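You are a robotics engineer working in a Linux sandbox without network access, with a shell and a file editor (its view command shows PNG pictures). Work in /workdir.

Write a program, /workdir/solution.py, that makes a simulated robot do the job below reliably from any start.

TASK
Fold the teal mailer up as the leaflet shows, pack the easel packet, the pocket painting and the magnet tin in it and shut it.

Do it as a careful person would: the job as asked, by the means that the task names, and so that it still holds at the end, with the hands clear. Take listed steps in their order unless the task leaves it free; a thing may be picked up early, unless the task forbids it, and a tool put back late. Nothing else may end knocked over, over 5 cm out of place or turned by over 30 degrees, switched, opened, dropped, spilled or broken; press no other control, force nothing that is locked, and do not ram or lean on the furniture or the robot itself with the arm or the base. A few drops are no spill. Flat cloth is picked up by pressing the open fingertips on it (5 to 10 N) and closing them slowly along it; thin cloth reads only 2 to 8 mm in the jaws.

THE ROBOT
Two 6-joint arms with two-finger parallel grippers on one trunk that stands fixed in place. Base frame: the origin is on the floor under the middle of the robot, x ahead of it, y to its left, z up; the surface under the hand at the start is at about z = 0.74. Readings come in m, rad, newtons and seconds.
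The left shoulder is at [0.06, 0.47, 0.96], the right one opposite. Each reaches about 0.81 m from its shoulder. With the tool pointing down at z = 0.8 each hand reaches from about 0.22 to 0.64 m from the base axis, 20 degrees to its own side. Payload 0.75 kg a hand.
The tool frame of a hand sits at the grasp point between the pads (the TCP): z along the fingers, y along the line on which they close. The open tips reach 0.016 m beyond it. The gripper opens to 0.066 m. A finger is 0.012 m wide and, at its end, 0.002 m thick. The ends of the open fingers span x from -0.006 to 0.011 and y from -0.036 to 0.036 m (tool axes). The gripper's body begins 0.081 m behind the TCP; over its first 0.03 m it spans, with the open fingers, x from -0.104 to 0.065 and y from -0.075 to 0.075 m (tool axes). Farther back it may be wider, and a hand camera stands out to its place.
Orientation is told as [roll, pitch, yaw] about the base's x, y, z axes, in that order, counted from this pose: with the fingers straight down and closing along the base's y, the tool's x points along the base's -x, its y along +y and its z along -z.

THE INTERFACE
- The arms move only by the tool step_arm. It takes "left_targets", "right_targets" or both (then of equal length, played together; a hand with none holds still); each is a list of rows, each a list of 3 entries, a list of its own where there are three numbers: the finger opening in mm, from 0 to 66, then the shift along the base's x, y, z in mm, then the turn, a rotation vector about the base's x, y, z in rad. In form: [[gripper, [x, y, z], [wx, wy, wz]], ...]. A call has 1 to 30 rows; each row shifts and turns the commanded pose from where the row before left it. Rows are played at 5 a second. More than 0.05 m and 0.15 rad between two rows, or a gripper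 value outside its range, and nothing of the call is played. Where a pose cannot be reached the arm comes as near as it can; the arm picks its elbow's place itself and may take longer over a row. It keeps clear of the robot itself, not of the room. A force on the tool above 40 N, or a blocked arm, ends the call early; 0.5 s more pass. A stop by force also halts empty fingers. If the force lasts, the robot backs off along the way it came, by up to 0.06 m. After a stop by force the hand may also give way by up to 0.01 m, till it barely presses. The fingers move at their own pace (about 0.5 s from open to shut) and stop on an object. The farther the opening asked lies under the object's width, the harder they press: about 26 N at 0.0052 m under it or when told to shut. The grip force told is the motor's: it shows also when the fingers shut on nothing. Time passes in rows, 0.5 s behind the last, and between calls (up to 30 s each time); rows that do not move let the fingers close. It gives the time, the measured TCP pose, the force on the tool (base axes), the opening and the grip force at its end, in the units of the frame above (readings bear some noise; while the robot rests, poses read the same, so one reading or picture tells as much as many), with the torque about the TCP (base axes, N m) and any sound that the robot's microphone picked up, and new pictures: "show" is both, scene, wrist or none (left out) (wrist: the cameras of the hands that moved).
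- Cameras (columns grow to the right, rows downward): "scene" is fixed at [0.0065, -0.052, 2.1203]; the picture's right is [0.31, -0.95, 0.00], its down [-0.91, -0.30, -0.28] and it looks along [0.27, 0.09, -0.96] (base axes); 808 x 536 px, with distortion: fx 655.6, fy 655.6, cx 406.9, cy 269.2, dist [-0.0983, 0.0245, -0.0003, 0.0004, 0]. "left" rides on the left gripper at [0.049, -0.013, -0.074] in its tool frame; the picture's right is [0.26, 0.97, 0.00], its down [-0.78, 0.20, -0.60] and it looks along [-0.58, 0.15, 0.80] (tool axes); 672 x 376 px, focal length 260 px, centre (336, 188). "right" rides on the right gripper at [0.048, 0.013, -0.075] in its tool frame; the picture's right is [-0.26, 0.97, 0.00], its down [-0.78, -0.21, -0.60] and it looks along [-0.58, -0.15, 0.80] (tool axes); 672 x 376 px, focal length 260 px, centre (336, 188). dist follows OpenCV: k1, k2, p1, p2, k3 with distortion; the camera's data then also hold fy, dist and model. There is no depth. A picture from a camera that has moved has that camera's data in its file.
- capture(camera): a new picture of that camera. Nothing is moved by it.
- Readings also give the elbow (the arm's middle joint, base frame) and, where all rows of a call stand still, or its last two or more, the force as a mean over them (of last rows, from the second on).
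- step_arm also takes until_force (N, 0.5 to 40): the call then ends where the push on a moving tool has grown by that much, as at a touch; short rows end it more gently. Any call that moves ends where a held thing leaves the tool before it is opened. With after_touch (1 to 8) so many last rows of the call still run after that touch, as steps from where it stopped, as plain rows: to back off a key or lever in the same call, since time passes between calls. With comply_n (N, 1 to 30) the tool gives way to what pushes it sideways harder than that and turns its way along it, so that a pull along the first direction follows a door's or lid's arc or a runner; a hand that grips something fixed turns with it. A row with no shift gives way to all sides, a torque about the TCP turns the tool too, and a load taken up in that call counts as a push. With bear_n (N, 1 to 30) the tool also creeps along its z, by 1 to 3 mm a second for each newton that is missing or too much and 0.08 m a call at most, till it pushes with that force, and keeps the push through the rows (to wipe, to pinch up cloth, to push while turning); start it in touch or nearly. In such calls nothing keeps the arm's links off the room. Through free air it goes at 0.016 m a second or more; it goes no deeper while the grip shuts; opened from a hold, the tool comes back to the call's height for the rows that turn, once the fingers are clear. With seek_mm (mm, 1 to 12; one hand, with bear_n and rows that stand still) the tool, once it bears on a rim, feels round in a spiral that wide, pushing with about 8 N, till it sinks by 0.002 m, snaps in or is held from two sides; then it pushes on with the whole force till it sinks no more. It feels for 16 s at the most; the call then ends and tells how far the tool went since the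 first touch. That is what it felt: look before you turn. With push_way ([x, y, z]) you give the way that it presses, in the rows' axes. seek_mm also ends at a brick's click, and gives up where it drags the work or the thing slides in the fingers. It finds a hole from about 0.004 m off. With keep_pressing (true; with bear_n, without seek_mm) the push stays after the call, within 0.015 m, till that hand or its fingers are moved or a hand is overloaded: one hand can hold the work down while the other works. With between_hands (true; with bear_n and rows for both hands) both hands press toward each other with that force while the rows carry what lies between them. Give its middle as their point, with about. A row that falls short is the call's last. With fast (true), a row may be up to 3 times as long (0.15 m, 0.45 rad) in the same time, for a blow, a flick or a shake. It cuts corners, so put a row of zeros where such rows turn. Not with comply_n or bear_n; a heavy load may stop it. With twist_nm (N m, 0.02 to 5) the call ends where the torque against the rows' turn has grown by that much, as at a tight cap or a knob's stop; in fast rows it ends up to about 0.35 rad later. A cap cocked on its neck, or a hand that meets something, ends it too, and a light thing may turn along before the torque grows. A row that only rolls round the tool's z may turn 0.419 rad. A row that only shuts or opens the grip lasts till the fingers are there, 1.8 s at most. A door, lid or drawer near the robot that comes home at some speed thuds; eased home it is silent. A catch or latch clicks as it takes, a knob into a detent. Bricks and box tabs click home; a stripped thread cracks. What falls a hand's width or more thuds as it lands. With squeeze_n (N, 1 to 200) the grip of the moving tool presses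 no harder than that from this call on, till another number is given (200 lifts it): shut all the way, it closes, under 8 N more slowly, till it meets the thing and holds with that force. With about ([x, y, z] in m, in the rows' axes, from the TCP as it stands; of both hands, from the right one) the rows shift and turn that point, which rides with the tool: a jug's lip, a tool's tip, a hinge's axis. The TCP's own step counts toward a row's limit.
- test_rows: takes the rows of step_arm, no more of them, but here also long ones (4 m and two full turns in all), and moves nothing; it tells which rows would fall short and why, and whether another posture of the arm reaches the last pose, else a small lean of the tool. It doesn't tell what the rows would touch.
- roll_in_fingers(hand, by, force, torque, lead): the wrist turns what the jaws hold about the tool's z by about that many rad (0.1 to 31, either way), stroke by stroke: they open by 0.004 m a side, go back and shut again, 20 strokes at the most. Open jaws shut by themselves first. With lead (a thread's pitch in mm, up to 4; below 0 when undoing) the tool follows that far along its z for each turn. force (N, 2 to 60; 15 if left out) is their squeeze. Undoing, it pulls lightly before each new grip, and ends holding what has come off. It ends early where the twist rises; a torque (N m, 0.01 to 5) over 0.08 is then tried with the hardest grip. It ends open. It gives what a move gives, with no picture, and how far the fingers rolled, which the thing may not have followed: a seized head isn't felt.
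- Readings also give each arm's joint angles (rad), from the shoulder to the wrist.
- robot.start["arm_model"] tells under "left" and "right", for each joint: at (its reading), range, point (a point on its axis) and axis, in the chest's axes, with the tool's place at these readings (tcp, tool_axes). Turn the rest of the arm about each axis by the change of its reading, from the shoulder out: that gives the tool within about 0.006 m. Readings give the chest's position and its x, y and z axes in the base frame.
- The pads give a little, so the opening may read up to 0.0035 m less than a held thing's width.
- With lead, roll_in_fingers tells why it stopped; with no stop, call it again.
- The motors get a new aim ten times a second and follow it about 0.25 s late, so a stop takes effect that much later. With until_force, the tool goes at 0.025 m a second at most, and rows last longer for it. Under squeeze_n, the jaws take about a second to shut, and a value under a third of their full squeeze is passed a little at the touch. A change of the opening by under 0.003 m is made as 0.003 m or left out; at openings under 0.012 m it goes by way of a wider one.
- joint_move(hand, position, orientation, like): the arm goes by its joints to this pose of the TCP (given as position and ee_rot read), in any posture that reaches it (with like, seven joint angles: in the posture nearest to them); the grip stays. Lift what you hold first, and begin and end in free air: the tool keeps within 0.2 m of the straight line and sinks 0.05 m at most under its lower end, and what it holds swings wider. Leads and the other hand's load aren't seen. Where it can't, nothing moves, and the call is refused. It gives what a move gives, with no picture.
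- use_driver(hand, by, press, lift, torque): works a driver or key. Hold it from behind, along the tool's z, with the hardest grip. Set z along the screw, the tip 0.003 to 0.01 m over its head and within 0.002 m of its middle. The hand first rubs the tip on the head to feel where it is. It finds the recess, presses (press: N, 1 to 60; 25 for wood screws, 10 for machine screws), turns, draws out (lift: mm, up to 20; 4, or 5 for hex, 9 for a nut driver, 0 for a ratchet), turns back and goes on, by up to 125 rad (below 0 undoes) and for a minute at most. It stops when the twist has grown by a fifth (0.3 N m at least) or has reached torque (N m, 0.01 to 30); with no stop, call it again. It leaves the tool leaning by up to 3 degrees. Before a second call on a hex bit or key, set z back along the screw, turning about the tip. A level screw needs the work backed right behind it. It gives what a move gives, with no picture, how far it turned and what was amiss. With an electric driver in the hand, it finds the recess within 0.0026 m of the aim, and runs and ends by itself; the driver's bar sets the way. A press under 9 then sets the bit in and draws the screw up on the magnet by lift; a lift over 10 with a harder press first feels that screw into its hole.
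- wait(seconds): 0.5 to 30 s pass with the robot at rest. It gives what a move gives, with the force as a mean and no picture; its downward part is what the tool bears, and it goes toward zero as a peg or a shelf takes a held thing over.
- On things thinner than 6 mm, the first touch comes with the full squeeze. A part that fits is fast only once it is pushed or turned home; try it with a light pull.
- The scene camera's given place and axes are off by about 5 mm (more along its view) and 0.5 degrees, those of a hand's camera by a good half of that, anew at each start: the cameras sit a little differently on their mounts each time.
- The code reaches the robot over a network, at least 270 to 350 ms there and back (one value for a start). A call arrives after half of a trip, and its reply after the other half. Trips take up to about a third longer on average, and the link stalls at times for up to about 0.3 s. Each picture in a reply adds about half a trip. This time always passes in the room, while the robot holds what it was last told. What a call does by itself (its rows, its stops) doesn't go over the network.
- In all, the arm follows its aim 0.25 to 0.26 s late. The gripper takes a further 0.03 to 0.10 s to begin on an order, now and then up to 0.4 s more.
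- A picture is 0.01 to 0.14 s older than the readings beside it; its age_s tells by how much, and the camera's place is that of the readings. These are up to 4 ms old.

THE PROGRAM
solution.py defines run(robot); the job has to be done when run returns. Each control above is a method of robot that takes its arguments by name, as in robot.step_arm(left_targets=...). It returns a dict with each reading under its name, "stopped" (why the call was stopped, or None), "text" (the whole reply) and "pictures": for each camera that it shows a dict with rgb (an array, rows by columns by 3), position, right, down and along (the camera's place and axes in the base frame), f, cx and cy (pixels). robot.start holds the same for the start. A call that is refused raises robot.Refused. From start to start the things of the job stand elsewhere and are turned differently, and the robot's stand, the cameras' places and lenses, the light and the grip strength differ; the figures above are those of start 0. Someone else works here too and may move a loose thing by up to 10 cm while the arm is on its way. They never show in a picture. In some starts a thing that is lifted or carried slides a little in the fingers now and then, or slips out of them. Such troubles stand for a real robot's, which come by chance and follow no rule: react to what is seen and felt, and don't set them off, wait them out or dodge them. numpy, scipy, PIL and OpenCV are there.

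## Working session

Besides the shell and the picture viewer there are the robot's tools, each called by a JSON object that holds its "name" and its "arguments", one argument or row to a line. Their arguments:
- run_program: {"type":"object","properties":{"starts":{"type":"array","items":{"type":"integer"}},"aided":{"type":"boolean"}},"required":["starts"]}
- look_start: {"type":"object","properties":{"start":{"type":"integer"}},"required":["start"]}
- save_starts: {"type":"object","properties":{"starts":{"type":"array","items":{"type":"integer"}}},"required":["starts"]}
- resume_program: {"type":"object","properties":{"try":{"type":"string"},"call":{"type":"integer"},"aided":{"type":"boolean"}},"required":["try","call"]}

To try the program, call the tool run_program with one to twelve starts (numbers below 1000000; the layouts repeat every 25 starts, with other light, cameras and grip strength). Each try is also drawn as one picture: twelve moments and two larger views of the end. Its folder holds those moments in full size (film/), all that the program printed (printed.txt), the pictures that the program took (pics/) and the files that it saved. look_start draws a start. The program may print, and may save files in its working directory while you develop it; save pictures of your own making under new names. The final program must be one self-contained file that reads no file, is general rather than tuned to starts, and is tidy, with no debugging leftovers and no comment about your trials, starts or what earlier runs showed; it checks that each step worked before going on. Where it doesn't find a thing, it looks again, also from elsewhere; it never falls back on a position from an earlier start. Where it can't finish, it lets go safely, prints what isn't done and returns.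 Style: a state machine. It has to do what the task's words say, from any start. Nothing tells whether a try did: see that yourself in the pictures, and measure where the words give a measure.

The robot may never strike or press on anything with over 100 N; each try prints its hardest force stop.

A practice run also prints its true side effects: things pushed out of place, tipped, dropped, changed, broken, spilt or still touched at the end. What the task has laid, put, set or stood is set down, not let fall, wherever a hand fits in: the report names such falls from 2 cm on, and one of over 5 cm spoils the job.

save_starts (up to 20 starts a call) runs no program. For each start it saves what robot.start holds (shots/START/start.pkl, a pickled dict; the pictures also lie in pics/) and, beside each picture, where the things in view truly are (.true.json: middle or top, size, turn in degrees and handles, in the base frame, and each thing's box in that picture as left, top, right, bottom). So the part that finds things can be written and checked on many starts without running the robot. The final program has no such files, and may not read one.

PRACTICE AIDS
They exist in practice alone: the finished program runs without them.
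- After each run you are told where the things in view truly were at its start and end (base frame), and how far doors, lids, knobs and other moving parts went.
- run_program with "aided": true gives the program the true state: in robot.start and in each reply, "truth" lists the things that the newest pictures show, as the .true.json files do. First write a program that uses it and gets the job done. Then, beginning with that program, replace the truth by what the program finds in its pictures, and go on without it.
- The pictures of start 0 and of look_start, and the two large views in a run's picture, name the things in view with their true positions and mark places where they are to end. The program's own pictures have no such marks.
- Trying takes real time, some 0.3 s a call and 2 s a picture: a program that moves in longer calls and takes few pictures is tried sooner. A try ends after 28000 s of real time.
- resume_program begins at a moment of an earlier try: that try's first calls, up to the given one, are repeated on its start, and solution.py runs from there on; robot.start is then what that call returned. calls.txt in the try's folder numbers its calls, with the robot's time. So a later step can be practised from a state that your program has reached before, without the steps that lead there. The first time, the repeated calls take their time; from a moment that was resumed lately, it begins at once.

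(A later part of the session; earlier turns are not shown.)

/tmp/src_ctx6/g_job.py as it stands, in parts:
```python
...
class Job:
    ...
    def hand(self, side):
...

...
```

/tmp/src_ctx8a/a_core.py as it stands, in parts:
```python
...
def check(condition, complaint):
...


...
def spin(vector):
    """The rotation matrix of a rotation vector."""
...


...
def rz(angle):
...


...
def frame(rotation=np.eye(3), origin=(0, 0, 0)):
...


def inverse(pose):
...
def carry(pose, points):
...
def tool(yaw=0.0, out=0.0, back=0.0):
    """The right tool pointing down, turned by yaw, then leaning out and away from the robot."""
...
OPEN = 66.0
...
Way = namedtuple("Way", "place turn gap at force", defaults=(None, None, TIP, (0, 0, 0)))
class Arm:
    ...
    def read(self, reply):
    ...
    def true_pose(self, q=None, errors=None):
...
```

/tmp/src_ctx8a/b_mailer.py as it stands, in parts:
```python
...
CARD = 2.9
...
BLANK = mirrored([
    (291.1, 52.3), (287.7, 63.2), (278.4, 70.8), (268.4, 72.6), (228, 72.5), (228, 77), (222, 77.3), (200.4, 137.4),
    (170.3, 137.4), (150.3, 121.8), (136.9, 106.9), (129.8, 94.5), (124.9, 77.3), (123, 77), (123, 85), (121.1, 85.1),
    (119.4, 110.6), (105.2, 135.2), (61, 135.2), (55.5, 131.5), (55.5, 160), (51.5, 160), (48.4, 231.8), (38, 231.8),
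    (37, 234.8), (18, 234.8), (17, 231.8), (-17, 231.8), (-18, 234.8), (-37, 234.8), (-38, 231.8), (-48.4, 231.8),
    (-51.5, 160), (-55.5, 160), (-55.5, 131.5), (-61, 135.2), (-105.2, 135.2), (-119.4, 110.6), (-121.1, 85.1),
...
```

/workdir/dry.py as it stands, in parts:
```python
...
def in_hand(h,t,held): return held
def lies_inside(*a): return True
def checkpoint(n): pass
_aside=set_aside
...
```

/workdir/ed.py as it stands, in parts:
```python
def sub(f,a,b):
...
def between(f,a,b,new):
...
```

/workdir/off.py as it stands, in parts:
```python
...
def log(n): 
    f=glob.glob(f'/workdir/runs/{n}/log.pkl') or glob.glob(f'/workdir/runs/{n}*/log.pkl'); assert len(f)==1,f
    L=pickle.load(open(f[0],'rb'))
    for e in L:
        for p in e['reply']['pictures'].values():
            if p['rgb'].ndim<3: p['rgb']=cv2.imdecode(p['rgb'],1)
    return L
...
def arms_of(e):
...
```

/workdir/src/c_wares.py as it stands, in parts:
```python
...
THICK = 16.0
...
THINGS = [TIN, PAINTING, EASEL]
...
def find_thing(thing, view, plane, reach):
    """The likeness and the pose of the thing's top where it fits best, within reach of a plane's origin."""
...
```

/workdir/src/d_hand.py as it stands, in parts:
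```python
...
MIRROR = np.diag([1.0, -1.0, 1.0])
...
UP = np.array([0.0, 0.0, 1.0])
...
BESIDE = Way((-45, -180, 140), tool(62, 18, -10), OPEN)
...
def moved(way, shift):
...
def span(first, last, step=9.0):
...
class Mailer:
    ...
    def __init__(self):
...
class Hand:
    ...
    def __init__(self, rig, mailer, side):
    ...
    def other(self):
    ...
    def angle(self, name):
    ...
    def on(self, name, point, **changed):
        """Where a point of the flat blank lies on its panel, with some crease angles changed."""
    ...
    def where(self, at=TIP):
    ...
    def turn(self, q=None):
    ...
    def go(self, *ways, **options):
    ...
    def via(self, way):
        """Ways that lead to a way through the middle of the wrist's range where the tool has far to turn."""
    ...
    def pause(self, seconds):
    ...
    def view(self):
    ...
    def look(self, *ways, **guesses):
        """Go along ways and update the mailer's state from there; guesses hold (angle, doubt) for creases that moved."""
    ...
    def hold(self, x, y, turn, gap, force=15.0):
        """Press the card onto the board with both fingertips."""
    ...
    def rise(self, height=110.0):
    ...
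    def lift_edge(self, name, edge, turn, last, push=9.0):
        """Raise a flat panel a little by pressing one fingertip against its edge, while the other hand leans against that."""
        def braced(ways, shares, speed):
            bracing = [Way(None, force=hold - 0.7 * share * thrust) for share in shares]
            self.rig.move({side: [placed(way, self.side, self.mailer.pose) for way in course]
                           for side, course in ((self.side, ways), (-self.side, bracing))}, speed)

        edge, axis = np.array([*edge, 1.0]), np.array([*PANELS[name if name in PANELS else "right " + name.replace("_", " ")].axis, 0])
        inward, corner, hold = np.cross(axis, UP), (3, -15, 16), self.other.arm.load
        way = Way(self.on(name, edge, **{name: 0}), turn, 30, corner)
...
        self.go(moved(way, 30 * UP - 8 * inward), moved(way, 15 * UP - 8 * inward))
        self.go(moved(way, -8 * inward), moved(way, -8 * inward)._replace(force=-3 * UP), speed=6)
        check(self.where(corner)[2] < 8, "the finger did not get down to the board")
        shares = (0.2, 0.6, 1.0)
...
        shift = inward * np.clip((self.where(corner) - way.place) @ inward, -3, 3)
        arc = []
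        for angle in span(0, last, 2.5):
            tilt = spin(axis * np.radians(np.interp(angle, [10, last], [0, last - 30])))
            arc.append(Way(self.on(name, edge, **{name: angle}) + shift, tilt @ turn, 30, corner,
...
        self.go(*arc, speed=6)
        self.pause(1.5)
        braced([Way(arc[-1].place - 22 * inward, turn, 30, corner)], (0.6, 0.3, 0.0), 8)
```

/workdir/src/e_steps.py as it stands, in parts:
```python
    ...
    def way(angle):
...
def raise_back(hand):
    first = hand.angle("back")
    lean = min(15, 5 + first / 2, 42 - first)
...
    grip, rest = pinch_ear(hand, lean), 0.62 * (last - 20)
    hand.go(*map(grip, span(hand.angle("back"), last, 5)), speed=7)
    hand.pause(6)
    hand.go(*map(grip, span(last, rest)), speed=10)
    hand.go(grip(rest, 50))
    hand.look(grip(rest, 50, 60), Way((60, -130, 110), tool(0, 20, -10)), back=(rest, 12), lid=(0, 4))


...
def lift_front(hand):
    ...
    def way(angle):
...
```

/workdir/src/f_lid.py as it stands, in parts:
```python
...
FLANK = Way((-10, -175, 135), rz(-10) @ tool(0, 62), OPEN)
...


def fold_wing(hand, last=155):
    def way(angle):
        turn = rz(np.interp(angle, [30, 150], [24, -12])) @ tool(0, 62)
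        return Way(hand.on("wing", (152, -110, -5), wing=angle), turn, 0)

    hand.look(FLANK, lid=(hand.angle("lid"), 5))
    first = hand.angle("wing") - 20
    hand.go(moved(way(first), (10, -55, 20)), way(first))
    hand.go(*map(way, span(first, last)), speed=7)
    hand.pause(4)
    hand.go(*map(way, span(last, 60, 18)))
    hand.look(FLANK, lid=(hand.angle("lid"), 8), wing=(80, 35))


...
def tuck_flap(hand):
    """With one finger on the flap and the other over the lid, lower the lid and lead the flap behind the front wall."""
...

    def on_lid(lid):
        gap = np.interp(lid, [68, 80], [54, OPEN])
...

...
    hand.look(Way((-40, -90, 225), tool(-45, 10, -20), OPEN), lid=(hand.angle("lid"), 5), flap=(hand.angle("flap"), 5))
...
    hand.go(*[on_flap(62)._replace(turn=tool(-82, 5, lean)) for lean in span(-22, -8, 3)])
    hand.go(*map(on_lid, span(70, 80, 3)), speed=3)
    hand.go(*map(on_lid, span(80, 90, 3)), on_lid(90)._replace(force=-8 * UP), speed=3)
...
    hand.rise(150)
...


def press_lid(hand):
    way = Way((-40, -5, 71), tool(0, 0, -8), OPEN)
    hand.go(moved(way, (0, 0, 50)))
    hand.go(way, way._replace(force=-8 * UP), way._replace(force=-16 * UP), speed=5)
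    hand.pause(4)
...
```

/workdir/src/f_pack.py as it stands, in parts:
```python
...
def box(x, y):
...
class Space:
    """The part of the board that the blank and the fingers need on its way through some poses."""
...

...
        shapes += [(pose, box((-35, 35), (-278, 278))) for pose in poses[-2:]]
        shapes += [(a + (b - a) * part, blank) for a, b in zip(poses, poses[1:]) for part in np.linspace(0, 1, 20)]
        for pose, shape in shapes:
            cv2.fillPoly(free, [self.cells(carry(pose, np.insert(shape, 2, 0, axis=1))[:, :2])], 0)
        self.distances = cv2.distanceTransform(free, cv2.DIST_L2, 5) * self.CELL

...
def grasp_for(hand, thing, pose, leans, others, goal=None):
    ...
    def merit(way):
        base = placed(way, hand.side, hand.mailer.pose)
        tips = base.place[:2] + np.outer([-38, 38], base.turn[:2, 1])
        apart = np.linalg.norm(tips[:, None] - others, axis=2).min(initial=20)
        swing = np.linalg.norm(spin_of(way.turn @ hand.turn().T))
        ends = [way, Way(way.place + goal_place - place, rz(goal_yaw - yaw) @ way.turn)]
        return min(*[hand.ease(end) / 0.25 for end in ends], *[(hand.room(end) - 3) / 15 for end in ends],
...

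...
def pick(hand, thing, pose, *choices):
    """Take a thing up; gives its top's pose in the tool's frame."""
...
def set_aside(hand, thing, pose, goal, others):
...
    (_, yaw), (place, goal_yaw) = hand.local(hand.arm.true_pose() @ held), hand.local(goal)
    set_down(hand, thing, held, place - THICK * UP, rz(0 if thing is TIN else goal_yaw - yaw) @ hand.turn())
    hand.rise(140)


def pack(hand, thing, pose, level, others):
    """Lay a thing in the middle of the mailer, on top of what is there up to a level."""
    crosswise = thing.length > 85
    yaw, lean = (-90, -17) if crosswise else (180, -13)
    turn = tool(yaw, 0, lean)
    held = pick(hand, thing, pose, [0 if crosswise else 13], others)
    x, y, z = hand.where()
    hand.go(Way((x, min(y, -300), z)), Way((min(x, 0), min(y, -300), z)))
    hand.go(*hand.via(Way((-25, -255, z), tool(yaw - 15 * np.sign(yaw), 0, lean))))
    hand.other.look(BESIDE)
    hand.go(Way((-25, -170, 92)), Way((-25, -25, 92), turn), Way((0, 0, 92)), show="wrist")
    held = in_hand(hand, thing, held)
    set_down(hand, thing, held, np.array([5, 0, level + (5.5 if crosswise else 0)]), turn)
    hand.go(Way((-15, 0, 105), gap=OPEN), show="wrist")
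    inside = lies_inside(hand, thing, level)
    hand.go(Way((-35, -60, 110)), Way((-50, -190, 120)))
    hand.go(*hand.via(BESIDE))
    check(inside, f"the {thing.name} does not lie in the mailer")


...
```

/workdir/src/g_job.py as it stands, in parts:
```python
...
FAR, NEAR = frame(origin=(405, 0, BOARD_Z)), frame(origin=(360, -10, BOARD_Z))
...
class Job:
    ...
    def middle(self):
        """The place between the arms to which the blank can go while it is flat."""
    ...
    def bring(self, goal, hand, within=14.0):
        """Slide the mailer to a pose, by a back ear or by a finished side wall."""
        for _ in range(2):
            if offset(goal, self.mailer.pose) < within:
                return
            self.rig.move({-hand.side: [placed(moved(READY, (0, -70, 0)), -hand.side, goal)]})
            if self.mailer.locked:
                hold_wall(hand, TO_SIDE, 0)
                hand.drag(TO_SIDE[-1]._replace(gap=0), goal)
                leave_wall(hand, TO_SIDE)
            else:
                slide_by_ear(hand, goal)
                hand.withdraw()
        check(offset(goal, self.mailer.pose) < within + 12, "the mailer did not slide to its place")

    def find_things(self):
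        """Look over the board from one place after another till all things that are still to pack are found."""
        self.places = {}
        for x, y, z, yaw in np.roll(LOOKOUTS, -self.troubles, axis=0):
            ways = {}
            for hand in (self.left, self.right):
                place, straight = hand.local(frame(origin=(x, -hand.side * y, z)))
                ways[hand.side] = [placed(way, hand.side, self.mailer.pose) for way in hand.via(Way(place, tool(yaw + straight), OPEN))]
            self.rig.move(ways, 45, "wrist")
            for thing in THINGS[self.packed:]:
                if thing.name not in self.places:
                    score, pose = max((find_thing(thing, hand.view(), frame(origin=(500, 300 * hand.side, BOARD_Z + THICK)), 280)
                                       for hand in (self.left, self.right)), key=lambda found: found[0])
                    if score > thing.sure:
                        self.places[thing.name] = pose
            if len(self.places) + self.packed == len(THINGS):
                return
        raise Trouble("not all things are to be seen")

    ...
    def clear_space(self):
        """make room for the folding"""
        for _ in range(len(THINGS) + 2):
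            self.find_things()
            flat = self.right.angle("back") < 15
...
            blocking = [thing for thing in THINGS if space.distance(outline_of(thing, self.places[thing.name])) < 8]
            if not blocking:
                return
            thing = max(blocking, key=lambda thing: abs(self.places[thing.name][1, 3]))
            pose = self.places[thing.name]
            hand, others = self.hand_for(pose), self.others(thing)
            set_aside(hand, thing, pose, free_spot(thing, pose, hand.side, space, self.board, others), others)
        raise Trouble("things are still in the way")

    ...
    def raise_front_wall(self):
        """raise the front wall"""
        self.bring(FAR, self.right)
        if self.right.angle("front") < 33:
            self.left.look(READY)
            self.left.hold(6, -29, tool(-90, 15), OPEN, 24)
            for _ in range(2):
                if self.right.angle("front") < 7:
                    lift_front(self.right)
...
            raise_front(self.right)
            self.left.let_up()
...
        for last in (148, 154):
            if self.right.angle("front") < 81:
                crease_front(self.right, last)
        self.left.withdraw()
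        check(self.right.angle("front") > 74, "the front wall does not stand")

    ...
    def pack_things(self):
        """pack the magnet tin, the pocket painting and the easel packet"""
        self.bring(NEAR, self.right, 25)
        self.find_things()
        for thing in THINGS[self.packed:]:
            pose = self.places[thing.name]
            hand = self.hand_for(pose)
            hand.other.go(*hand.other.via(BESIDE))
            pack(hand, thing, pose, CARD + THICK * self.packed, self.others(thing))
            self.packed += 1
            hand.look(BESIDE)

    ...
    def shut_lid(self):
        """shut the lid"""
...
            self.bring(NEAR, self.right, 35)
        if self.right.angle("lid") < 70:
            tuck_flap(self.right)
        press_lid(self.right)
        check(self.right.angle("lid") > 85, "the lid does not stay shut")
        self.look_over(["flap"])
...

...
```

```bash
cd /workdir && python - <<'E'
exec(open('/workdir/ed.py').read())
# 1 aim
sub('src/d_hand.py','force=hold - 0.7 * share * push * inward)','force=hold - 0.7 * share * thrust)')
sub('src/d_hand.py','''        self.go(moved(way, 30 * UP - 8 * inward), moved(way, 15 * UP - 8 * inward))
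''','''        to_hold = MIRROR @ self.other.where() - way.place
        thrust = push * (inward + 0.55 * axis * (to_hold @ axis) / (to_hold @ inward))
        self.go(moved(way, 30 * UP - 8 * inward), moved(way, 15 * UP - 8 * inward))
''')
sub('src/d_hand.py','braced([way._replace(force=share * push * inward - 3 * UP) for share in shares] + [way._replace(force=push * inward)], shares, 3)','braced([way._replace(force=share * thrust - 3 * UP) for share in shares] + [way._replace(force=thrust)], shares, 3)')
sub('src/d_hand.py','''tilt @ turn, 30, corner,
                           push * spin(axis * np.radians(angle)) @ inward))''','''tilt @ turn, 30, corner,
                           spin(axis * np.radians(angle)) @ thrust))''')
# 2 retry
sub('src/e_steps.py','''    check(hand.angle("front") > 6, "the front wall did not lift")
''','')
sub('src/g_job.py','''            if self.right.angle("front") < 7:
                lift_front(self.right)
''','''            for _ in range(2):
                if self.right.angle("front") < 7:
                    lift_front(self.right)
            check(self.right.angle("front") > 6, "the front wall did not lift")
''')
sub('src/g_job.py','self.left.hold(38, -30, tool(-90, 15), 24, 16)','self.left.hold(34, -30, tool(-90, 15), 16, 16)')
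sub('src/e_steps.py','last = min(92, first + lean + 57)','last = min(97, first + lean + 60)')
sub('src/e_steps.py','0.62 * (last - 18)','0.62 * (last - 20)')
# 5 space
sub('src/f_pack.py','''    def __init__(self, poses):
        free = np.ones((800, 450), np.uint8)
        shapes = [(pose, box((60, 110), (-185, 185))) for pose in poses[:-2]]
''','''    def __init__(self, poses, flat):
        free, blank = np.ones((800, 450), np.uint8), BLANK if flat else BLANK[BLANK[:, 0] < 110]
        shapes = [(pose, box((60, 110), (-185, 185))) for pose in poses[:-2] if flat]
''')
sub('src/f_pack.py','* part, BLANK) for','* part, blank) for')
sub('src/g_job.py','''            space = Space([self.mailer.pose, *([self.middle()] if self.right.angle("back") < 15 else []), FAR, NEAR])
''','''            flat = self.right.angle("back") < 15
            space = Space([self.mailer.pose, *[self.middle()] * int(flat), FAR, NEAR], flat)
''')
sub('src/f_pack.py','held = pick(hand, thing, pose, [0], others, goal)','held = pick(hand, thing, pose, [0, -20, 20], others, goal)')
sub('src/f_pack.py','''(apart - 3) / 15, 1.0) - 0.03 * swing''','''(apart - 3) / 15, 1.0) - 0.03 * swing - 3 * way.turn[2, 2]''')
# 6 backstop
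sub('src/f_lid.py','''tool(80, 62), OPEN)
''','''tool(80, 62), OPEN)
TO_BACK = [Way(place, rz(32) @ tool(70, 62), 0) for place in ((80, -170, 70), (78, -45, 28), (57, -45, 28))]
''')
between('src/f_lid.py','    def on_flap(lid):','    def on_lid','''    def on_flap(lid, flap=115):
        return Way(hand.on("flap", (265, 5, 0), lid=lid, flap=flap), tool(-82, 5, -25), 54, (3, -27, 16))

''')
sub('src/f_lid.py','(171, -8, 0)','(171, 12, 0)')
between('src/f_lid.py','    hand.look(Way((-40, -90, 225)','    hand.go(*[on_flap(62)._rep','''    hand.other.go(FLANK, *TO_BACK[:-1])
    hand.other.go(TO_BACK[-1], speed=4)
    hand.look(Way((-40, -90, 225), tool(-45, 10, -20), OPEN), lid=(hand.angle("lid"), 5), flap=(hand.angle("flap"), 5))
    first = (hand.angle("lid"), hand.angle("flap"))
    hand.go(moved(on_flap(*first), (-10, 0, 30)), on_flap(*first), speed=20)
    hand.go(*[on_flap(*pair) for pair in np.linspace(first, (47, 115), 14)], *map(on_flap, span(51, 62, 4)), speed=6)
''')
sub('src/f_lid.py','''    hand.rise(150)
    hand.look(Way((-70, -120, 160), tool(-20, 12, 0), OPEN), lid=(85, 10), flap=(92, 8))
''','''    hand.other.go(*TO_BACK[-2::-1], FLANK, BESIDE)
    hand.rise(150)
    hand.mailer.angles["flap"] = 89
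    look_at_lid(hand)
    check(hand.angle("lid") > 70, "the tuck flap did not go in")
''')
sub('src/f_lid.py','''    hand.pause(4)
    hand.other.go''','''    hand.other.go''')
sub('src/f_lid.py','''    hand.look(BESIDE, FLANK, LEVEL, lid=(90, 15))
    hand.go(FLANK, BESIDE)
''','''    look_at_lid(hand)


def look_at_lid(hand):
    """Seen level from the side, a lid that is not down stands out over the walls."""
    hand.look(BESIDE, FLANK, LEVEL, lid=(90, 18))
    hand.go(FLANK, BESIDE)
''')
sub('src/g_job.py','''        self.bring(NEAR, self.right, 35)
        if self.right.angle("lid") < 70:''','''        if self.right.angle("lid") < 15:
            self.bring(NEAR, self.right, 35)
        if self.right.angle("lid") < 70:''')
E
python build.py e.py && python dry.py 22 | sed "s/'//g; s/right /r/g; s/left /l/g; s/\. */ /g" > /tmp/dry.txt;  awk '/shut_lid/,/Trouble/' /tmp/dry.txt | head -22 | cut -c1-200; grep "raise_back " /tmp/dry.txt | cut -c1-200
```

```text
-- shut_lid
360 tuck_flap l[78 45 28 ] ro-1 7 {cam/board: 15}
361 tuck_flap l[57 45 28 ] ro-1 8 {cam/board: 15, fing/back: 2}
362 tuck_flap r[-40 -90 225 ] ro1 9 
363 tuck_flap r[ 48 9 207 ] ro2 5 
364 tuck_flap r[-18 9 95 ] ro2 8 {IDLEfing/back: 2, IDLEfing/lid: 6, IDLEfing/lback ear: 5, IDLEfing/lwing: 8, IDLEfing/louter: 4, IDLEfing/linner: 9, IDLEcam/board: 15, fing/flap: 3}
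365 tuck_flap r[-15 9 87 ] ro2 5 {IDLEfing/back: 2, IDLEfing/lid: 7, IDLEfing/lback ear: 5, IDLEfing/louter: 4, IDLEfing/linner: 9, IDLEcam/board: 15}
366 tuck_flap r[-25 7 81 ] ro2 4 {IDLEfing/back: 2, IDLEfing/lid: 7, IDLEfing/lback ear: 5, IDLEfing/louter: 4, IDLEfing/linner: 9, IDLEcam/board: 15, fing/flap: 1}
367 tuck_flap r[-26 7 77 ] ro2 3 {IDLEfing/back: 2, IDLEfing/lid: 7, IDLEfing/lback ear: 5, IDLEfing/louter: 4, IDLEfing/linner: 9, IDLEcam/board: 15}
368 tuck_flap l[-45 180 140 ] ro-0 4 {cam/board: 15}
369 tuck_flap r[-26 7 150 ] ro2 4 {rail/lid: 0, rail/flap: 0, d405/flap: 0, cam/flap: 0, wrist/flap: 0, fing/flap: 0}
370 look_at_lid r[ -38 -170 80 ] ro-2 7 {fing/flap: 0}
371 look_at_lid r[ -45 -180 140 ] ro-0 5 
372 press_lid r[-40 -5 121 ] ro1 1 
373 press_lid r[-40 -5 71 ] ro1 2 
374 press_lid r[-40 -5 121 ] ro1 1 
375 look_at_lid r[ -38 -170 80 ] ro-2 7 
376 look_at_lid r[ -45 -180 140 ] ro-0 5 
377 look_over l[-60 175 200 ] ro-0 2 r[ -60 -175 200 ] ro-0 3 
UNDONE []
rows 4586
82 raise_back r[ 37 -85 34 ] ro2 2 {fing/rback ear: 1}
83 raise_back r[ 61 -85 38 ] ro1 3 {fing/rback ear: 1}
84 raise_back r[ 61 -85 38 ] ro1 3 
85 raise_back r[  60 -130 110 ] ro0 5 
96 raise_back r[ 21 -85 18 ] ro2 2 {fing/rback ear: 1, IDLErail/lid: 4, IDLErail/lwing: 4, d405/lid: 10, d405/flap: 8}
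97 raise_back r[ 45 -85 37 ] ro0 9 {IDLErail/lid: 4, IDLErail/lwing: 4, fing/rback ear: 1, d405/lid: 10, d405/flap: 4}
98 raise_back r[ 45 -85 37 ] ro0 9 
99 raise_back r[  60 -130 110 ] ro0 5 
```

```bash
cd /workdir && cat > t15.py <<'E'
exec(open('off.py').read())
for run in sys.argv[1:]:
    L=pickle.load(open(run+'/log.pkl','rb')); out=[]; cur={}
    for e in L:
        A,j=arms_of(e); T={t['name']:t for t in e['reply'].get('truth',[])}
        for s,a in A.items():
            if a.gap_aimed==0 and a.gap>25:
                for th in THINGS:
                    if th.name in T and e['reply']['pictures']:
                        p=carry(inverse(a.true_pose()),np.array(T[th.name]['centre'])*1000)
                        if np.linalg.norm(p)<40: cur.setdefault(s,[]).append((th.name[:3],p,T[th.name]['tilt']))
            elif s in cur:
                c=cur.pop(s); out.append(f"{c[0][0]}{(c[-1][1]-c[0][1]).round().astype(int)}t{c[-1][2]}".replace(' ',','))
    print(run[5:],*out)
E
python t15.py runs/056* runs/050* runs/051_start20 | sed 's/,,/,/g; s/\[,/[/g'
```

```text
056_start1 eas[0,0,0]t0 mag[17,11,5]t1 poc[11,17,3]t0 eas[3,10,11]t18
056_start10 mag[-10,-2,-1]t1 poc[-8,4,-1]t1 eas[6,-6,-1]t17
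056_start12 eas[0,0,0]t0 poc[0,0,0]t0 mag[0,0,0]t0
056_start16 eas[0,0,0]t0 mag[-19,-1,-4]t1 poc[-18,,1,-4]t0 eas[-8,-2,-2]t17
056_start24 eas[0,0,0]t0 eas[0,0,0]t0
056_start27 eas[0,0,0]t1 mag[-6,4,-1]t1 poc[-8,4,-1]t1 eas[-5,-6,-1]t17
056_start29 eas[0,0,0]t0 mag[-18,,5,-3]t1 poc[-11,10,-1]t1 eas[0,-17,-1]t17
056_start3 mag[0,0,0]t0 eas[0,0,0]t1
056_start31 mag[0,0,0]t0 mag[5,6,-5]t1 poc[3,6,0]t1 eas[-5,0,1]t17
056_start33 mag[-1,-1,1]t0 poc[0,3,1]t1
050_start1 eas[0,0,0]t0
050_start12 eas[0,0,0]t0 poc[0,0,0]t1 mag[0,0,0]t1 eas[0,0,0]t0 poc[0,0,0]t0
050_start20 eas[0,0,0]t0 poc[0,0,0]t0 mag[0,0,0]t0 mag[4,8,2]t0 poc[4,10,2]t0 eas[-6,2,1]t17
050_start22 poc[0,0,0]t0 mag[-4,-8,0]t0 poc[-5,-8,-1]t1
050_start5 eas[0,0,0]t0 mag[-2,-5,0]t0 poc[-2,-5,0]t1 eas[2,-4,0]t17
050_start8
051_start20 eas[0,0,0]t0 poc[0,0,0]t1 mag[0,0,0]t0 mag[4,9,2]t0 poc[4,11,3]t0 eas[-7,1,0]t17
```

```bash
cd /workdir && python - <<'E'
exec(open('/workdir/ed.py').read())
between('src/f_pack.py','    hand.go(Way((-15, 0, 105), gap=OPEN), show="wrist")',None,'''    check(lies_inside(hand, thing, level), f"the {thing.name} does not lie in the mailer")


def lies_inside(hand, thing, level):
    """Look into the mailer for a thing that lies on a level, and draw the hand aside."""
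    hand.go(Way((-15, 0, 105), gap=OPEN), show="wrist")
    score, _ = find_thing(thing, hand.view(), hand.mailer.pose @ frame(origin=(0, 0, level + THICK)), 60)
    hand.go(Way((-35, -60, 110)), Way((-50, -190, 120)))
    hand.go(*hand.via(BESIDE))
    return score > thing.sure - 0.05
''')
between('src/g_job.py','''        self.find_things()
        for thing in THINGS[self.packed:]:
            pose''','''        for thing in THINGS[self.packed:]:
            pose''','''        if self.troubles and self.packed < len(THINGS):
            self.right.go(*self.right.via(Way((-50, -190, 120), tool(-90, 0, -17), OPEN)), Way((-35, -60, 110)))
            if lies_inside(self.right, THINGS[self.packed], CARD + THICK * self.packed):
                self.packed += 1
        self.find_things()
''')
sub('dry.py','def lies_inside(*a): return True\n','')
E
python build.py e.py && cat reach.py | head -30; python reach.py 3 4 11
```

```text
# reach of each late state under pose perturbations
import sys,io,contextlib,copy
args=sys.argv[1:]; sys.argv=['x','22','22']
src=open('/workdir/dry.py').read(); CK={}
src=src.replace('def checkpoint(n): pass','def checkpoint(n): CK[n]=copy.deepcopy(DEV["job"])').replace('sys.argv[1:] or [22]','[22]')
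with contextlib.redirect_stdout(io.StringIO()): exec(src)
Job.bring=lambda *a,**k: None
for st in map(int,args):
    base={2:frame(origin=(345,0,BOARD_Z)),3:frame(origin=(345,0,BOARD_Z)),4:FAR,5:FAR}.get(st,NEAR); bad={}
    for d in [(0,0,y) for y in (-8,-4,4,8)]+[(x,y,w) for x in (-20,20) for y in (-20,20) for w in (-4,4)]:
        job=copy.deepcopy(CK[f's{st}']); DEV['job']=job; job.mailer.pose=base@frame(rz(d[2]),(*d[:2],0))
        try:
            with contextlib.redirect_stdout(io.StringIO()): STATES[st][0](job)
        except Trouble as t:
            if 'reach' in str(t):
                while t.__context__: t=t.__context__
                f=[f for f in traceback.extract_tb(t.__traceback__) if f.name not in ('go','look','dry_move','course','joints_for')][-1]
                bad.setdefault(f.name+':'+open('/workdir/solution.py').read().split('\n')[f.lineno-1].strip()[:50],[]).append(d)
    print(st,bad)
3 {}
4 {'lift_edge:self.go(moved(way, 30 * UP - 8 * inward), moved(wa': [(0, 0, -8)], 'lift_edge:self.go(moved(way, -8 * inward), moved(way, -8 * i': [(-20, -20, -4), (-20, 20, -4)]}
11 {'tuck_flap:hand.other.go(FLANK, *TO_BACK[:-1])': [(0, 0, -8), (0, 0, -4), (20, -20, -4), (20, 20, -4)]}
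```

```bash
cd /workdir && ls && wc -l src/* && cat src/f_lid.py
```

```text
D.pkl
LY.pkl
V.pkl
build.py
cl.py
crops.pkl
d.sh
dev.py
df.sh
dry.py
e.py
e1.py
ed.py
fit0.py
fit1.py
fit2.py
fit3.py
fit4.py
g.sh
gen.py
kin.py
lib0.py
lib1.py
mont.py
off.py
old_job.py
ov.py
p.sh
pics
poses.txt
pv.py
reach.py
runs
rv.py
s.sh
sel.py
shots
solution.py
src
start0
t.py
t10.py
t11.py
t12.py
t13.py
t14.py
t15.py
t2.py
t3.py
t4.py
t5.py
t6.py
t6e.py
t7.py
t8.py
t9.py
v
  292 src/a_core.py
   68 src/b_mailer.py
  347 src/c_vision.py
  128 src/c_wares.py
  223 src/d_hand.py
  244 src/e_steps.py
   78 src/f_lid.py
  138 src/f_pack.py
  345 src/g_job.py
 1863 total


# --------------------------------------------------------------------- lid

FLANK = Way((-10, -175, 135), rz(-10) @ tool(0, 62), OPEN)
LEVEL = Way((-38, -170, 80), rz(-10) @ tool(80, 62), OPEN)
TO_BACK = [Way(place, rz(32) @ tool(70, 62), 0) for place in ((80, -170, 70), (78, -45, 28), (57, -45, 28))]


def fold_wing(hand, last=155):
    def way(angle):
        turn = rz(np.interp(angle, [30, 150], [24, -12])) @ tool(0, 62)
        return Way(hand.on("wing", (152, -110, -5), wing=angle), turn, 0)

    hand.look(FLANK, lid=(hand.angle("lid"), 5))
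    first = hand.angle("wing") - 20
    hand.go(moved(way(first), (10, -55, 20)), way(first))
    hand.go(*map(way, span(first, last)), speed=7)
    hand.pause(4)
    hand.go(*map(way, span(last, 60, 18)))
    hand.look(FLANK, lid=(hand.angle("lid"), 8), wing=(80, 35))


def fold_flap(hand, last=108):
    def way(angle, gap=0.0, away=0.0):
        turn = ry(90 - hand.angle("back") - hand.angle("lid") - angle) @ tool(-90, 85)
        return Way(hand.on("flap", (269, -55, CARD / 2), flap=angle) - away * turn[:, 2], turn, gap)

    hand.look(way(hand.angle("flap"), 50, 90), lid=(hand.angle("lid"), 5), flap=(hand.angle("flap"), 5))
    first = hand.angle("flap")
    hand.go(way(first, 50), speed=15)
    hand.go(way(first))
    hand.go(*map(way, span(first, last)), speed=7)
    hand.pause(3)
    rest = 0.645 * (last - 15)
    hand.go(*map(way, span(last, rest)))
    hand.go(way(rest, 30))
    hand.look(way(rest, 30, 50), FLANK, lid=(hand.angle("lid"), 8), flap=(rest, 15))


def tuck_flap(hand):
    """With one finger on the flap and the other over the lid, lower the lid and lead the flap behind the front wall."""
    def on_flap(lid, flap=115):
        return Way(hand.on("flap", (265, 5, 0), lid=lid, flap=flap), tool(-82, 5, -25), 54, (3, -27, 16))

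    def on_lid(lid):
        gap = np.interp(lid, [68, 80], [54, OPEN])
        return Way(hand.on("lid", (171, 12, 0), lid=lid), tool(-82, 5, np.interp(lid, [68, 90], [-8, 10])), gap, (3, gap / 2, 16))

    hand.other.go(FLANK, *TO_BACK[:-1])
    hand.other.go(TO_BACK[-1], speed=4)
    hand.look(Way((-40, -90, 225), tool(-45, 10, -20), OPEN), lid=(hand.angle("lid"), 5), flap=(hand.angle("flap"), 5))
    first = (hand.angle("lid"), hand.angle("flap"))
    hand.go(moved(on_flap(*first), (-10, 0, 30)), on_flap(*first), speed=20)
    hand.go(*[on_flap(*pair) for pair in np.linspace(first, (47, 115), 14)], *map(on_flap, span(51, 62, 4)), speed=6)
    hand.go(*[on_flap(62)._replace(turn=tool(-82, 5, lean)) for lean in span(-22, -8, 3)])
    hand.go(*map(on_lid, span(70, 80, 3)), speed=3)
    hand.go(*map(on_lid, span(80, 90, 3)), on_lid(90)._replace(force=-8 * UP), speed=3)
    hand.other.go(*TO_BACK[-2::-1], FLANK, BESIDE)
    hand.rise(150)
    hand.mailer.angles["flap"] = 89
    look_at_lid(hand)
    check(hand.angle("lid") > 70, "the tuck flap did not go in")


def press_lid(hand):
    way = Way((-40, -5, 71), tool(0, 0, -8), OPEN)
    hand.go(moved(way, (0, 0, 50)))
    hand.go(way, way._replace(force=-8 * UP), way._replace(force=-16 * UP), speed=5)
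    hand.pause(4)
    hand.go(way, moved(way, (0, 0, 50)), speed=6)
    look_at_lid(hand)


def look_at_lid(hand):
    """Seen level from the side, a lid that is not down stands out over the walls."""
    hand.look(BESIDE, FLANK, LEVEL, lid=(90, 18))
    hand.go(FLANK, BESIDE)
```

```bash
cd /workdir && cat src/g_job.py && cat e.py && cat reach.py && cat df.sh && cat s.sh g.sh
```

```text
# --------------------------------------------------------------------- job

PARK = Way((330, -300, 960), tool(45, 5), OPEN, TCP)
OVERVIEW = Way((-60, -175, 200), tool(55, 15), OPEN)
SURVEY = [((300, -150, 900), tool(-10, 15)), ((370, -140, 850), tool(20, 45)), ((320, -220, 855), tool(75, 0, -10)),
          ((420, -90, 870), tool(95, 25, 15)), ((480, -230, 915), tool(125, 20)), ((400, -130, 885), tool(175, 25, -10))]
LOOKOUTS = [(280, -300, 975, 0), (430, -300, 975, 0), (350, -430, 940, -30), (500, -380, 940, 0), (400, -260, 950, 40),
            (330, -300, 950, 170), (260, -200, 950, 60)]
FAR, NEAR = frame(origin=(405, 0, BOARD_Z)), frame(origin=(360, -10, BOARD_Z))
TRIES = 4


class Job:
    """The states of the job. Each does what is still missing of its step, or raises Trouble."""

    def __init__(self, robot):
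        self.rig, self.mailer = Rig(robot), Mailer()
        self.left, self.right = (Hand(self.rig, self.mailer, side) for side in (LEFT, RIGHT))
        self.board, self.places, self.packed, self.troubles = None, {}, 0, 0

    # ---- helpers

    def hand_for(self, pose):
        return self.left if (inverse(self.mailer.pose) @ pose)[1, 3] > 0 else self.right

    def nearer_hand(self):
        return self.left if self.mailer.pose[1, 3] > 0 else self.right

    def middle(self):
        """The place between the arms to which the blank can go while it is flat."""
        return frame(origin=(min(self.board[0, 3] - 58, 345), 0, BOARD_Z))

    def others(self, thing):
        return np.concatenate([np.zeros((0, 2))] + [outline_of(other, self.places[other.name])
                                                    for other in THINGS[self.packed:] if other is not thing])

    def bring(self, goal, hand, within=14.0):
        """Slide the mailer to a pose, by a back ear or by a finished side wall."""
        for _ in range(2):
            if offset(goal, self.mailer.pose) < within:
                return
            self.rig.move({-hand.side: [placed(moved(READY, (0, -70, 0)), -hand.side, goal)]})
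            if self.mailer.locked:
                hold_wall(hand, TO_SIDE, 0)
                hand.drag(TO_SIDE[-1]._replace(gap=0), goal)
                leave_wall(hand, TO_SIDE)
            else:
                slide_by_ear(hand, goal)
                hand.withdraw()
        check(offset(goal, self.mailer.pose) < within + 12, "the mailer did not slide to its place")

    def find_things(self):
        """Look over the board from one place after another till all things that are still to pack are found."""
        self.places = {}
        for x, y, z, yaw in np.roll(LOOKOUTS, -self.troubles, axis=0):
            ways = {}
            for hand in (self.left, self.right):
                place, straight = hand.local(frame(origin=(x, -hand.side * y, z)))
                ways[hand.side] = [placed(way, hand.side, self.mailer.pose) for way in hand.via(Way(place, tool(yaw + straight), OPEN))]
            self.rig.move(ways, 45, "wrist")
            for thing in THINGS[self.packed:]:
                if thing.name not in self.places:
                    score, pose = max((find_thing(thing, hand.view(), frame(origin=(500, 300 * hand.side, BOARD_Z + THICK)), 280)
                                       for hand in (self.left, self.right)), key=lambda found: found[0])
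                    if score > thing.sure:
                        self.places[thing.name] = pose
            if len(self.places) + self.packed == len(THINGS):
                return
        raise Trouble("not all things are to be seen")

    # ---- states

    def survey(self):
        """find the flat mailer"""
        sightings, pose = [], None
        for side in NAME:
            way = placed(PARK, side)
            self.rig.jump(side, frame(way.turn, way.place))
        for hand in (self.left, self.right):
            for place, turn in SURVEY:
                shift = np.zeros(3) if pose is None else (pose[:3, 3] - [335, 0, BOARD_Z]) * 0.4
                self.rig.move({hand.side: [placed(Way(place, turn, OPEN, TCP), hand.side, frame(origin=shift))]}, 45, "wrist")
                guess = search_blank(hand.view())
                fit = None if guess is None else fit_blank(hand.view(), guess)
                if fit:
                    pose = guess
                    sightings.append((hand.view(), *fit))
            self.rig.move({hand.side: [placed(PARK, hand.side)]}, 45)
            check(sum(view.arm is hand.arm for view, _, _ in sightings) >= 4, "the flat mailer is not to be seen")
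        pose, miss = calibrate(sightings, pose)
        check(miss < 12, "the views of the flat mailer do not agree")
        self.mailer.pose, self.board = pose, pose @ frame(origin=(80, 0, 0))

    def clear_space(self):
        """make room for the folding"""
        for _ in range(len(THINGS) + 2):
            self.find_things()
            flat = self.right.angle("back") < 15
            space = Space([self.mailer.pose, *[self.middle()] * int(flat), FAR, NEAR], flat)
            blocking = [thing for thing in THINGS if space.distance(outline_of(thing, self.places[thing.name])) < 8]
            if not blocking:
                return
            thing = max(blocking, key=lambda thing: abs(self.places[thing.name][1, 3]))
            pose = self.places[thing.name]
            hand, others = self.hand_for(pose), self.others(thing)
            set_aside(hand, thing, pose, free_spot(thing, pose, hand.side, space, self.board, others), others)
        raise Trouble("things are still in the way")

    def stand_back_ear(self, hand):
        if hand.angle("back_ear") > 85:
            return
        holder = hand.other
        holder.look(READY)
        hold_in_line(holder)
        if hand.angle("back_ear") < 9:
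            lift_back_ear(hand)
        if holder.angle("back_ear") > 30:
            holder.rise(75)
            holder.hold(-12, -50, tool(90, 35), 50, 16)
        hand.look(BY_EAR)
        for last in (155, 163, 168):
            if hand.angle("back_ear") < 87:
                fold_back_ear(hand, last)
        holder.withdraw()
        check(hand.angle("back_ear") > 80, "a back ear does not stand")

    def fold_back_ears(self):
        """fold the back ears"""
        first = max((self.nearer_hand(), self.nearer_hand().other), key=lambda hand: hand.angle("back_ear") > 30)
        self.stand_back_ear(first)
        self.bring(self.middle(), first, 18)
        self.stand_back_ear(first.other)

    def raise_back_wall(self):
        """raise the back wall"""
        for _ in range(3):
            if self.right.angle("back") < 40:
                flat = self.right.angle("back") < 15
                self.bring(self.middle() if flat else NEAR, self.right, 40)
                self.left.look(READY)
                self.left.hold(-31 if flat else -41, -55, tool(-90, 20), 0, 16)
                raise_back(self.right)
                self.left.withdraw()
        check(self.right.angle("back") > 33, "the back wall does not stay up")

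    def raise_front_wall(self):
        """raise the front wall"""
        self.bring(FAR, self.right)
        if self.right.angle("front") < 33:
            self.left.look(READY)
            self.left.hold(6, -29, tool(-90, 15), OPEN, 24)
            for _ in range(2):
                if self.right.angle("front") < 7:
                    lift_front(self.right)
            check(self.right.angle("front") > 6, "the front wall did not lift")
            raise_front(self.right)
            self.left.let_up()
        self.left.hold(34, -30, tool(-90, 15), 16, 16)
        for last in (148, 154):
            if self.right.angle("front") < 81:
                crease_front(self.right, last)
        self.left.withdraw()
        check(self.right.angle("front") > 74, "the front wall does not stand")

    def fold_front_ears(self):
        """fold the front ears"""
        self.bring(FAR, self.right, 25)
        for hand in (self.left, self.right):
            if hand.angle("front_ear") < 87:
                hand.other.hold(-4, -25, tool(-90, 14), 60, 18)
                hand.look(READY, front=(hand.angle("front"), 4))
                for last in (168, 173):
                    if hand.angle("front_ear") < 87:
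                        fold_front_ear(hand, last)
                hand.other.withdraw()
                check(hand.angle("front_ear") > 84, "a front ear does not stay in")

    def raise_right_wall(self):
        """raise the right side wall"""
        self.bring(NEAR, self.left)
        if self.right.angle("outer") < 26:
            self.left.hold(-4, -25, tool(-90, 14), 60, 18)
            self.start_side(self.right)
            self.left.withdraw()

    def start_side(self, hand):
        if hand.angle("inner") < 8:
            lift_side(hand)
        if hand.angle("outer") < 26:
            raise_side(hand)

    def finish_side(self, hand):
        self.rig.clicks = 0
        roll_side(hand)
        set_tabs(hand)
        press_ridge(hand)

    def lock_right_wall(self):
        """roll the right side wall in"""
        self.bring(NEAR, self.left, 20)
        grip = hold_back(self.left)
        try:
            self.right.look(READY, back=(self.right.angle("back"), 4))
            right_front(self.right)
            if self.right.angle("back_ear") < 87:
                right_back_ear(self.right)
            self.finish_side(self.right)
        except Trouble:
            self.right.back_off()
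            lower_back(self.left, grip)
            raise

    def lock_left_wall(self):
        """raise the left side wall and roll it in"""
        held = self.left.arm.gap_aimed == 0
        if not held:
            self.bring(NEAR, self.right, 25)
        hold_wall(self.right, TO_SIDE)
        if held:
            self.left.unpinch()
        self.left.look(BESIDE, back=(86, 4), back_ear=(self.left.angle("back_ear"), 8))
        if self.left.angle("back_ear") < 87:
            right_back_ear(self.left)
        self.start_side(self.left)
        self.finish_side(self.left)
        self.mailer.lock(["front", "back"])
        self.left.go(BESIDE)
        leave_wall(self.right, TO_SIDE)

    def pack_things(self):
        """pack the magnet tin, the pocket painting and the easel packet"""
        self.bring(NEAR, self.right, 25)
        if self.troubles and self.packed < len(THINGS):
            self.right.go(*self.right.via(Way((-50, -190, 120), tool(-90, 0, -17), OPEN)), Way((-35, -60, 110)))
            if lies_inside(self.right, THINGS[self.packed], CARD + THICK * self.packed):
                self.packed += 1
        self.find_things()
        for thing in THINGS[self.packed:]:
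            pose = self.places[thing.name]
            hand = self.hand_for(pose)
            hand.other.go(*hand.other.via(BESIDE))
            pack(hand, thing, pose, CARD + THICK * self.packed, self.others(thing))
            self.packed += 1
            hand.look(BESIDE)

    def fold_lid_parts(self):
        """fold the lid's wings and tuck flap"""
        self.bring(NEAR, self.right, 30)
        for hand in (self.left, self.right):
            flap = hand is self.right and hand.angle("flap") < 50
            if flap or hand.angle("wing") < 82:
                hand.go(BESIDE, FLANK)
                hold_wall(hand.other, TO_FRONT, 10)
                if flap:
                    fold_flap(hand)
                    check(hand.angle("flap") > 45, "the tuck flap does not stay bent")
                for last in (155, 163):
                    if hand.angle("wing") < 82:
                        fold_wing(hand, last)
                leave_wall(hand.other, TO_FRONT)
                hand.go(BESIDE)
                check(hand.angle("wing") > 78, "a wing does not stay in")

    def shut_lid(self):
        """shut the lid"""
        if self.right.angle("lid") < 15:
            self.bring(NEAR, self.right, 35)
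        if self.right.angle("lid") < 70:
            tuck_flap(self.right)
        press_lid(self.right)
        check(self.right.angle("lid") > 85, "the lid does not stay shut")
        self.look_over(["flap"])
        check(self.right.angle("flap") > 76, "the tuck flap is not inside")

    # ---- after trouble

    def let_go(self):
        """Set down what the hands carry, let go of the card and draw the hands clear of it."""
        for hand in (self.left, self.right):
            try:
                hand.back_off()
            except Trouble as trouble:
                print(f"The {hand.arm.name} hand could not draw back: {trouble}.")

    def look_over(self, creases):
        self.rig.move({hand.side: [placed(way, hand.side, self.mailer.pose) for way in hand.via(OVERVIEW)]
                       for hand in (self.left, self.right)}, show="wrist")
        self.mailer.update([self.left.view(), self.right.view()],
                           {crease: (self.mailer.angles[crease], 25) for crease in creases if crease not in self.mailer.locked})

    def recover(self, creases):
        """See anew how everything lies."""
        if self.mailer.pose is not None:
            self.let_go()
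            self.look_over(creases)
            if "back" not in self.mailer.locked:
                self.clear_space()


def both(*parts):
    return [f"{side} {part}" for part in parts for side in NAME.values()]


# Each state, with the creases that it moves.
STATES = [
    (Job.survey, []),
    (Job.clear_space, []),
    (Job.fold_back_ears, both("back ear")),
    (Job.raise_back_wall, ["back", *both("back ear")]),
    (Job.raise_front_wall, ["front", *both("front ear")]),
    (Job.fold_front_ears, ["front", *both("front ear")]),
    (Job.raise_right_wall, ["right outer", "right inner"]),
    (Job.lock_right_wall, ["back", "front", "right outer", "right top", "right inner", *both("back ear")]),
    (Job.lock_left_wall, ["left outer", "left top", "left inner", "left back ear"]),
    (Job.pack_things, ["lid"]),
    (Job.fold_lid_parts, ["lid", "flap", *both("wing")]),
    (Job.shut_lid, ["lid", "flap"]),
]


def work(job, state=0):
    """Go through the states; one that meets trouble is entered again after a fresh look."""
    while state < len(STATES):
        step, creases = STATES[state]
        try:
            if job.troubles:
                job.recover(creases)
            step(job)
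            state, job.troubles = state + 1, 0
        except Trouble as trouble:
            print(f"Trouble in the step '{step.__doc__}': {trouble}.")
            job.troubles += 1
            if job.troubles == TRIES:
                break
    return [step.__doc__ for step, _ in STATES[state:]]


def run(robot):
    job = Job(robot)
    undone = work(job)
    if undone and job.mailer.pose is not None:
        job.let_go()
    print("Not done: " + "; ".join(undone) + "." if undone else "The mailer is folded, packed and shut.")
def experiment(job,L,R):
    globals()['TRIES']=3
    print('UNDONE',work(job,0))
# reach of each late state under pose perturbations
import sys,io,contextlib,copy
args=sys.argv[1:]; sys.argv=['x','22','22']
src=open('/workdir/dry.py').read(); CK={}
src=src.replace('def checkpoint(n): pass','def checkpoint(n): CK[n]=copy.deepcopy(DEV["job"])').replace('sys.argv[1:] or [22]','[22]')
with contextlib.redirect_stdout(io.StringIO()): exec(src)
Job.bring=lambda *a,**k: None
for st in map(int,args):
    base={2:frame(origin=(345,0,BOARD_Z)),3:frame(origin=(345,0,BOARD_Z)),4:FAR,5:FAR}.get(st,NEAR); bad={}
    for d in [(0,0,y) for y in (-8,-4,4,8)]+[(x,y,w) for x in (-20,20) for y in (-20,20) for w in (-4,4)]:
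        job=copy.deepcopy(CK[f's{st}']); DEV['job']=job; job.mailer.pose=base@frame(rz(d[2]),(*d[:2],0))
        try:
            with contextlib.redirect_stdout(io.StringIO()): STATES[st][0](job)
        except Trouble as t:
            if 'reach' in str(t):
                while t.__context__: t=t.__context__
                f=[f for f in traceback.extract_tb(t.__traceback__) if f.name not in ('go','look','dry_move','course','joints_for')][-1]
                bad.setdefault(f.name+':'+open('/workdir/solution.py').read().split('\n')[f.lineno-1].strip()[:50],[]).append(d)
    print(st,bad)
#!/bin/bash
python dry.py "$@" | grep -v 'ro-\?[0-9.]* $' | sed "s/'//g; s/right /r/g; s/left /l/g; s/\. */ /g" | grep -v "ro[-0-9 ]* {\(fing/[a-z ]*: -\?[0-9]*,\? \?\)*}$" | cut -c1-170
#!/bin/bash
# s.sh N : short summary of the last N runs
for d in $(ls -d runs/* | tail -$1); do echo "== $d $(grep -h '^cal' $d/printed.txt | tr '\n' ' ')"; awk '/^[0-9]+ /{n=$1} /^Trouble|^UNDONE|^CRASH|Error|could not|^Not done|^The mailer/{print n, $0}' $d/printed.txt | sed 's/Trouble in the step//' | cut -c1-${2:-130}; done
#!/bin/bash
# g.sh run from to [width]
awk -v a=$2 -v b=$3 '/^[0-9]+ /{n=$1} n>=a&&n<=b' runs/$1/printed.txt | grep -v '^ *\.\?$\|checkpoint' | sed 's/  */ /g; s/ | / /' | awk '{m=""; for(i=1;i<=NF;i++) if($i~/^M\(/){ if($i==last) $i=""; else last=$i}; print}' | cut -c1-${4:-150}
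```

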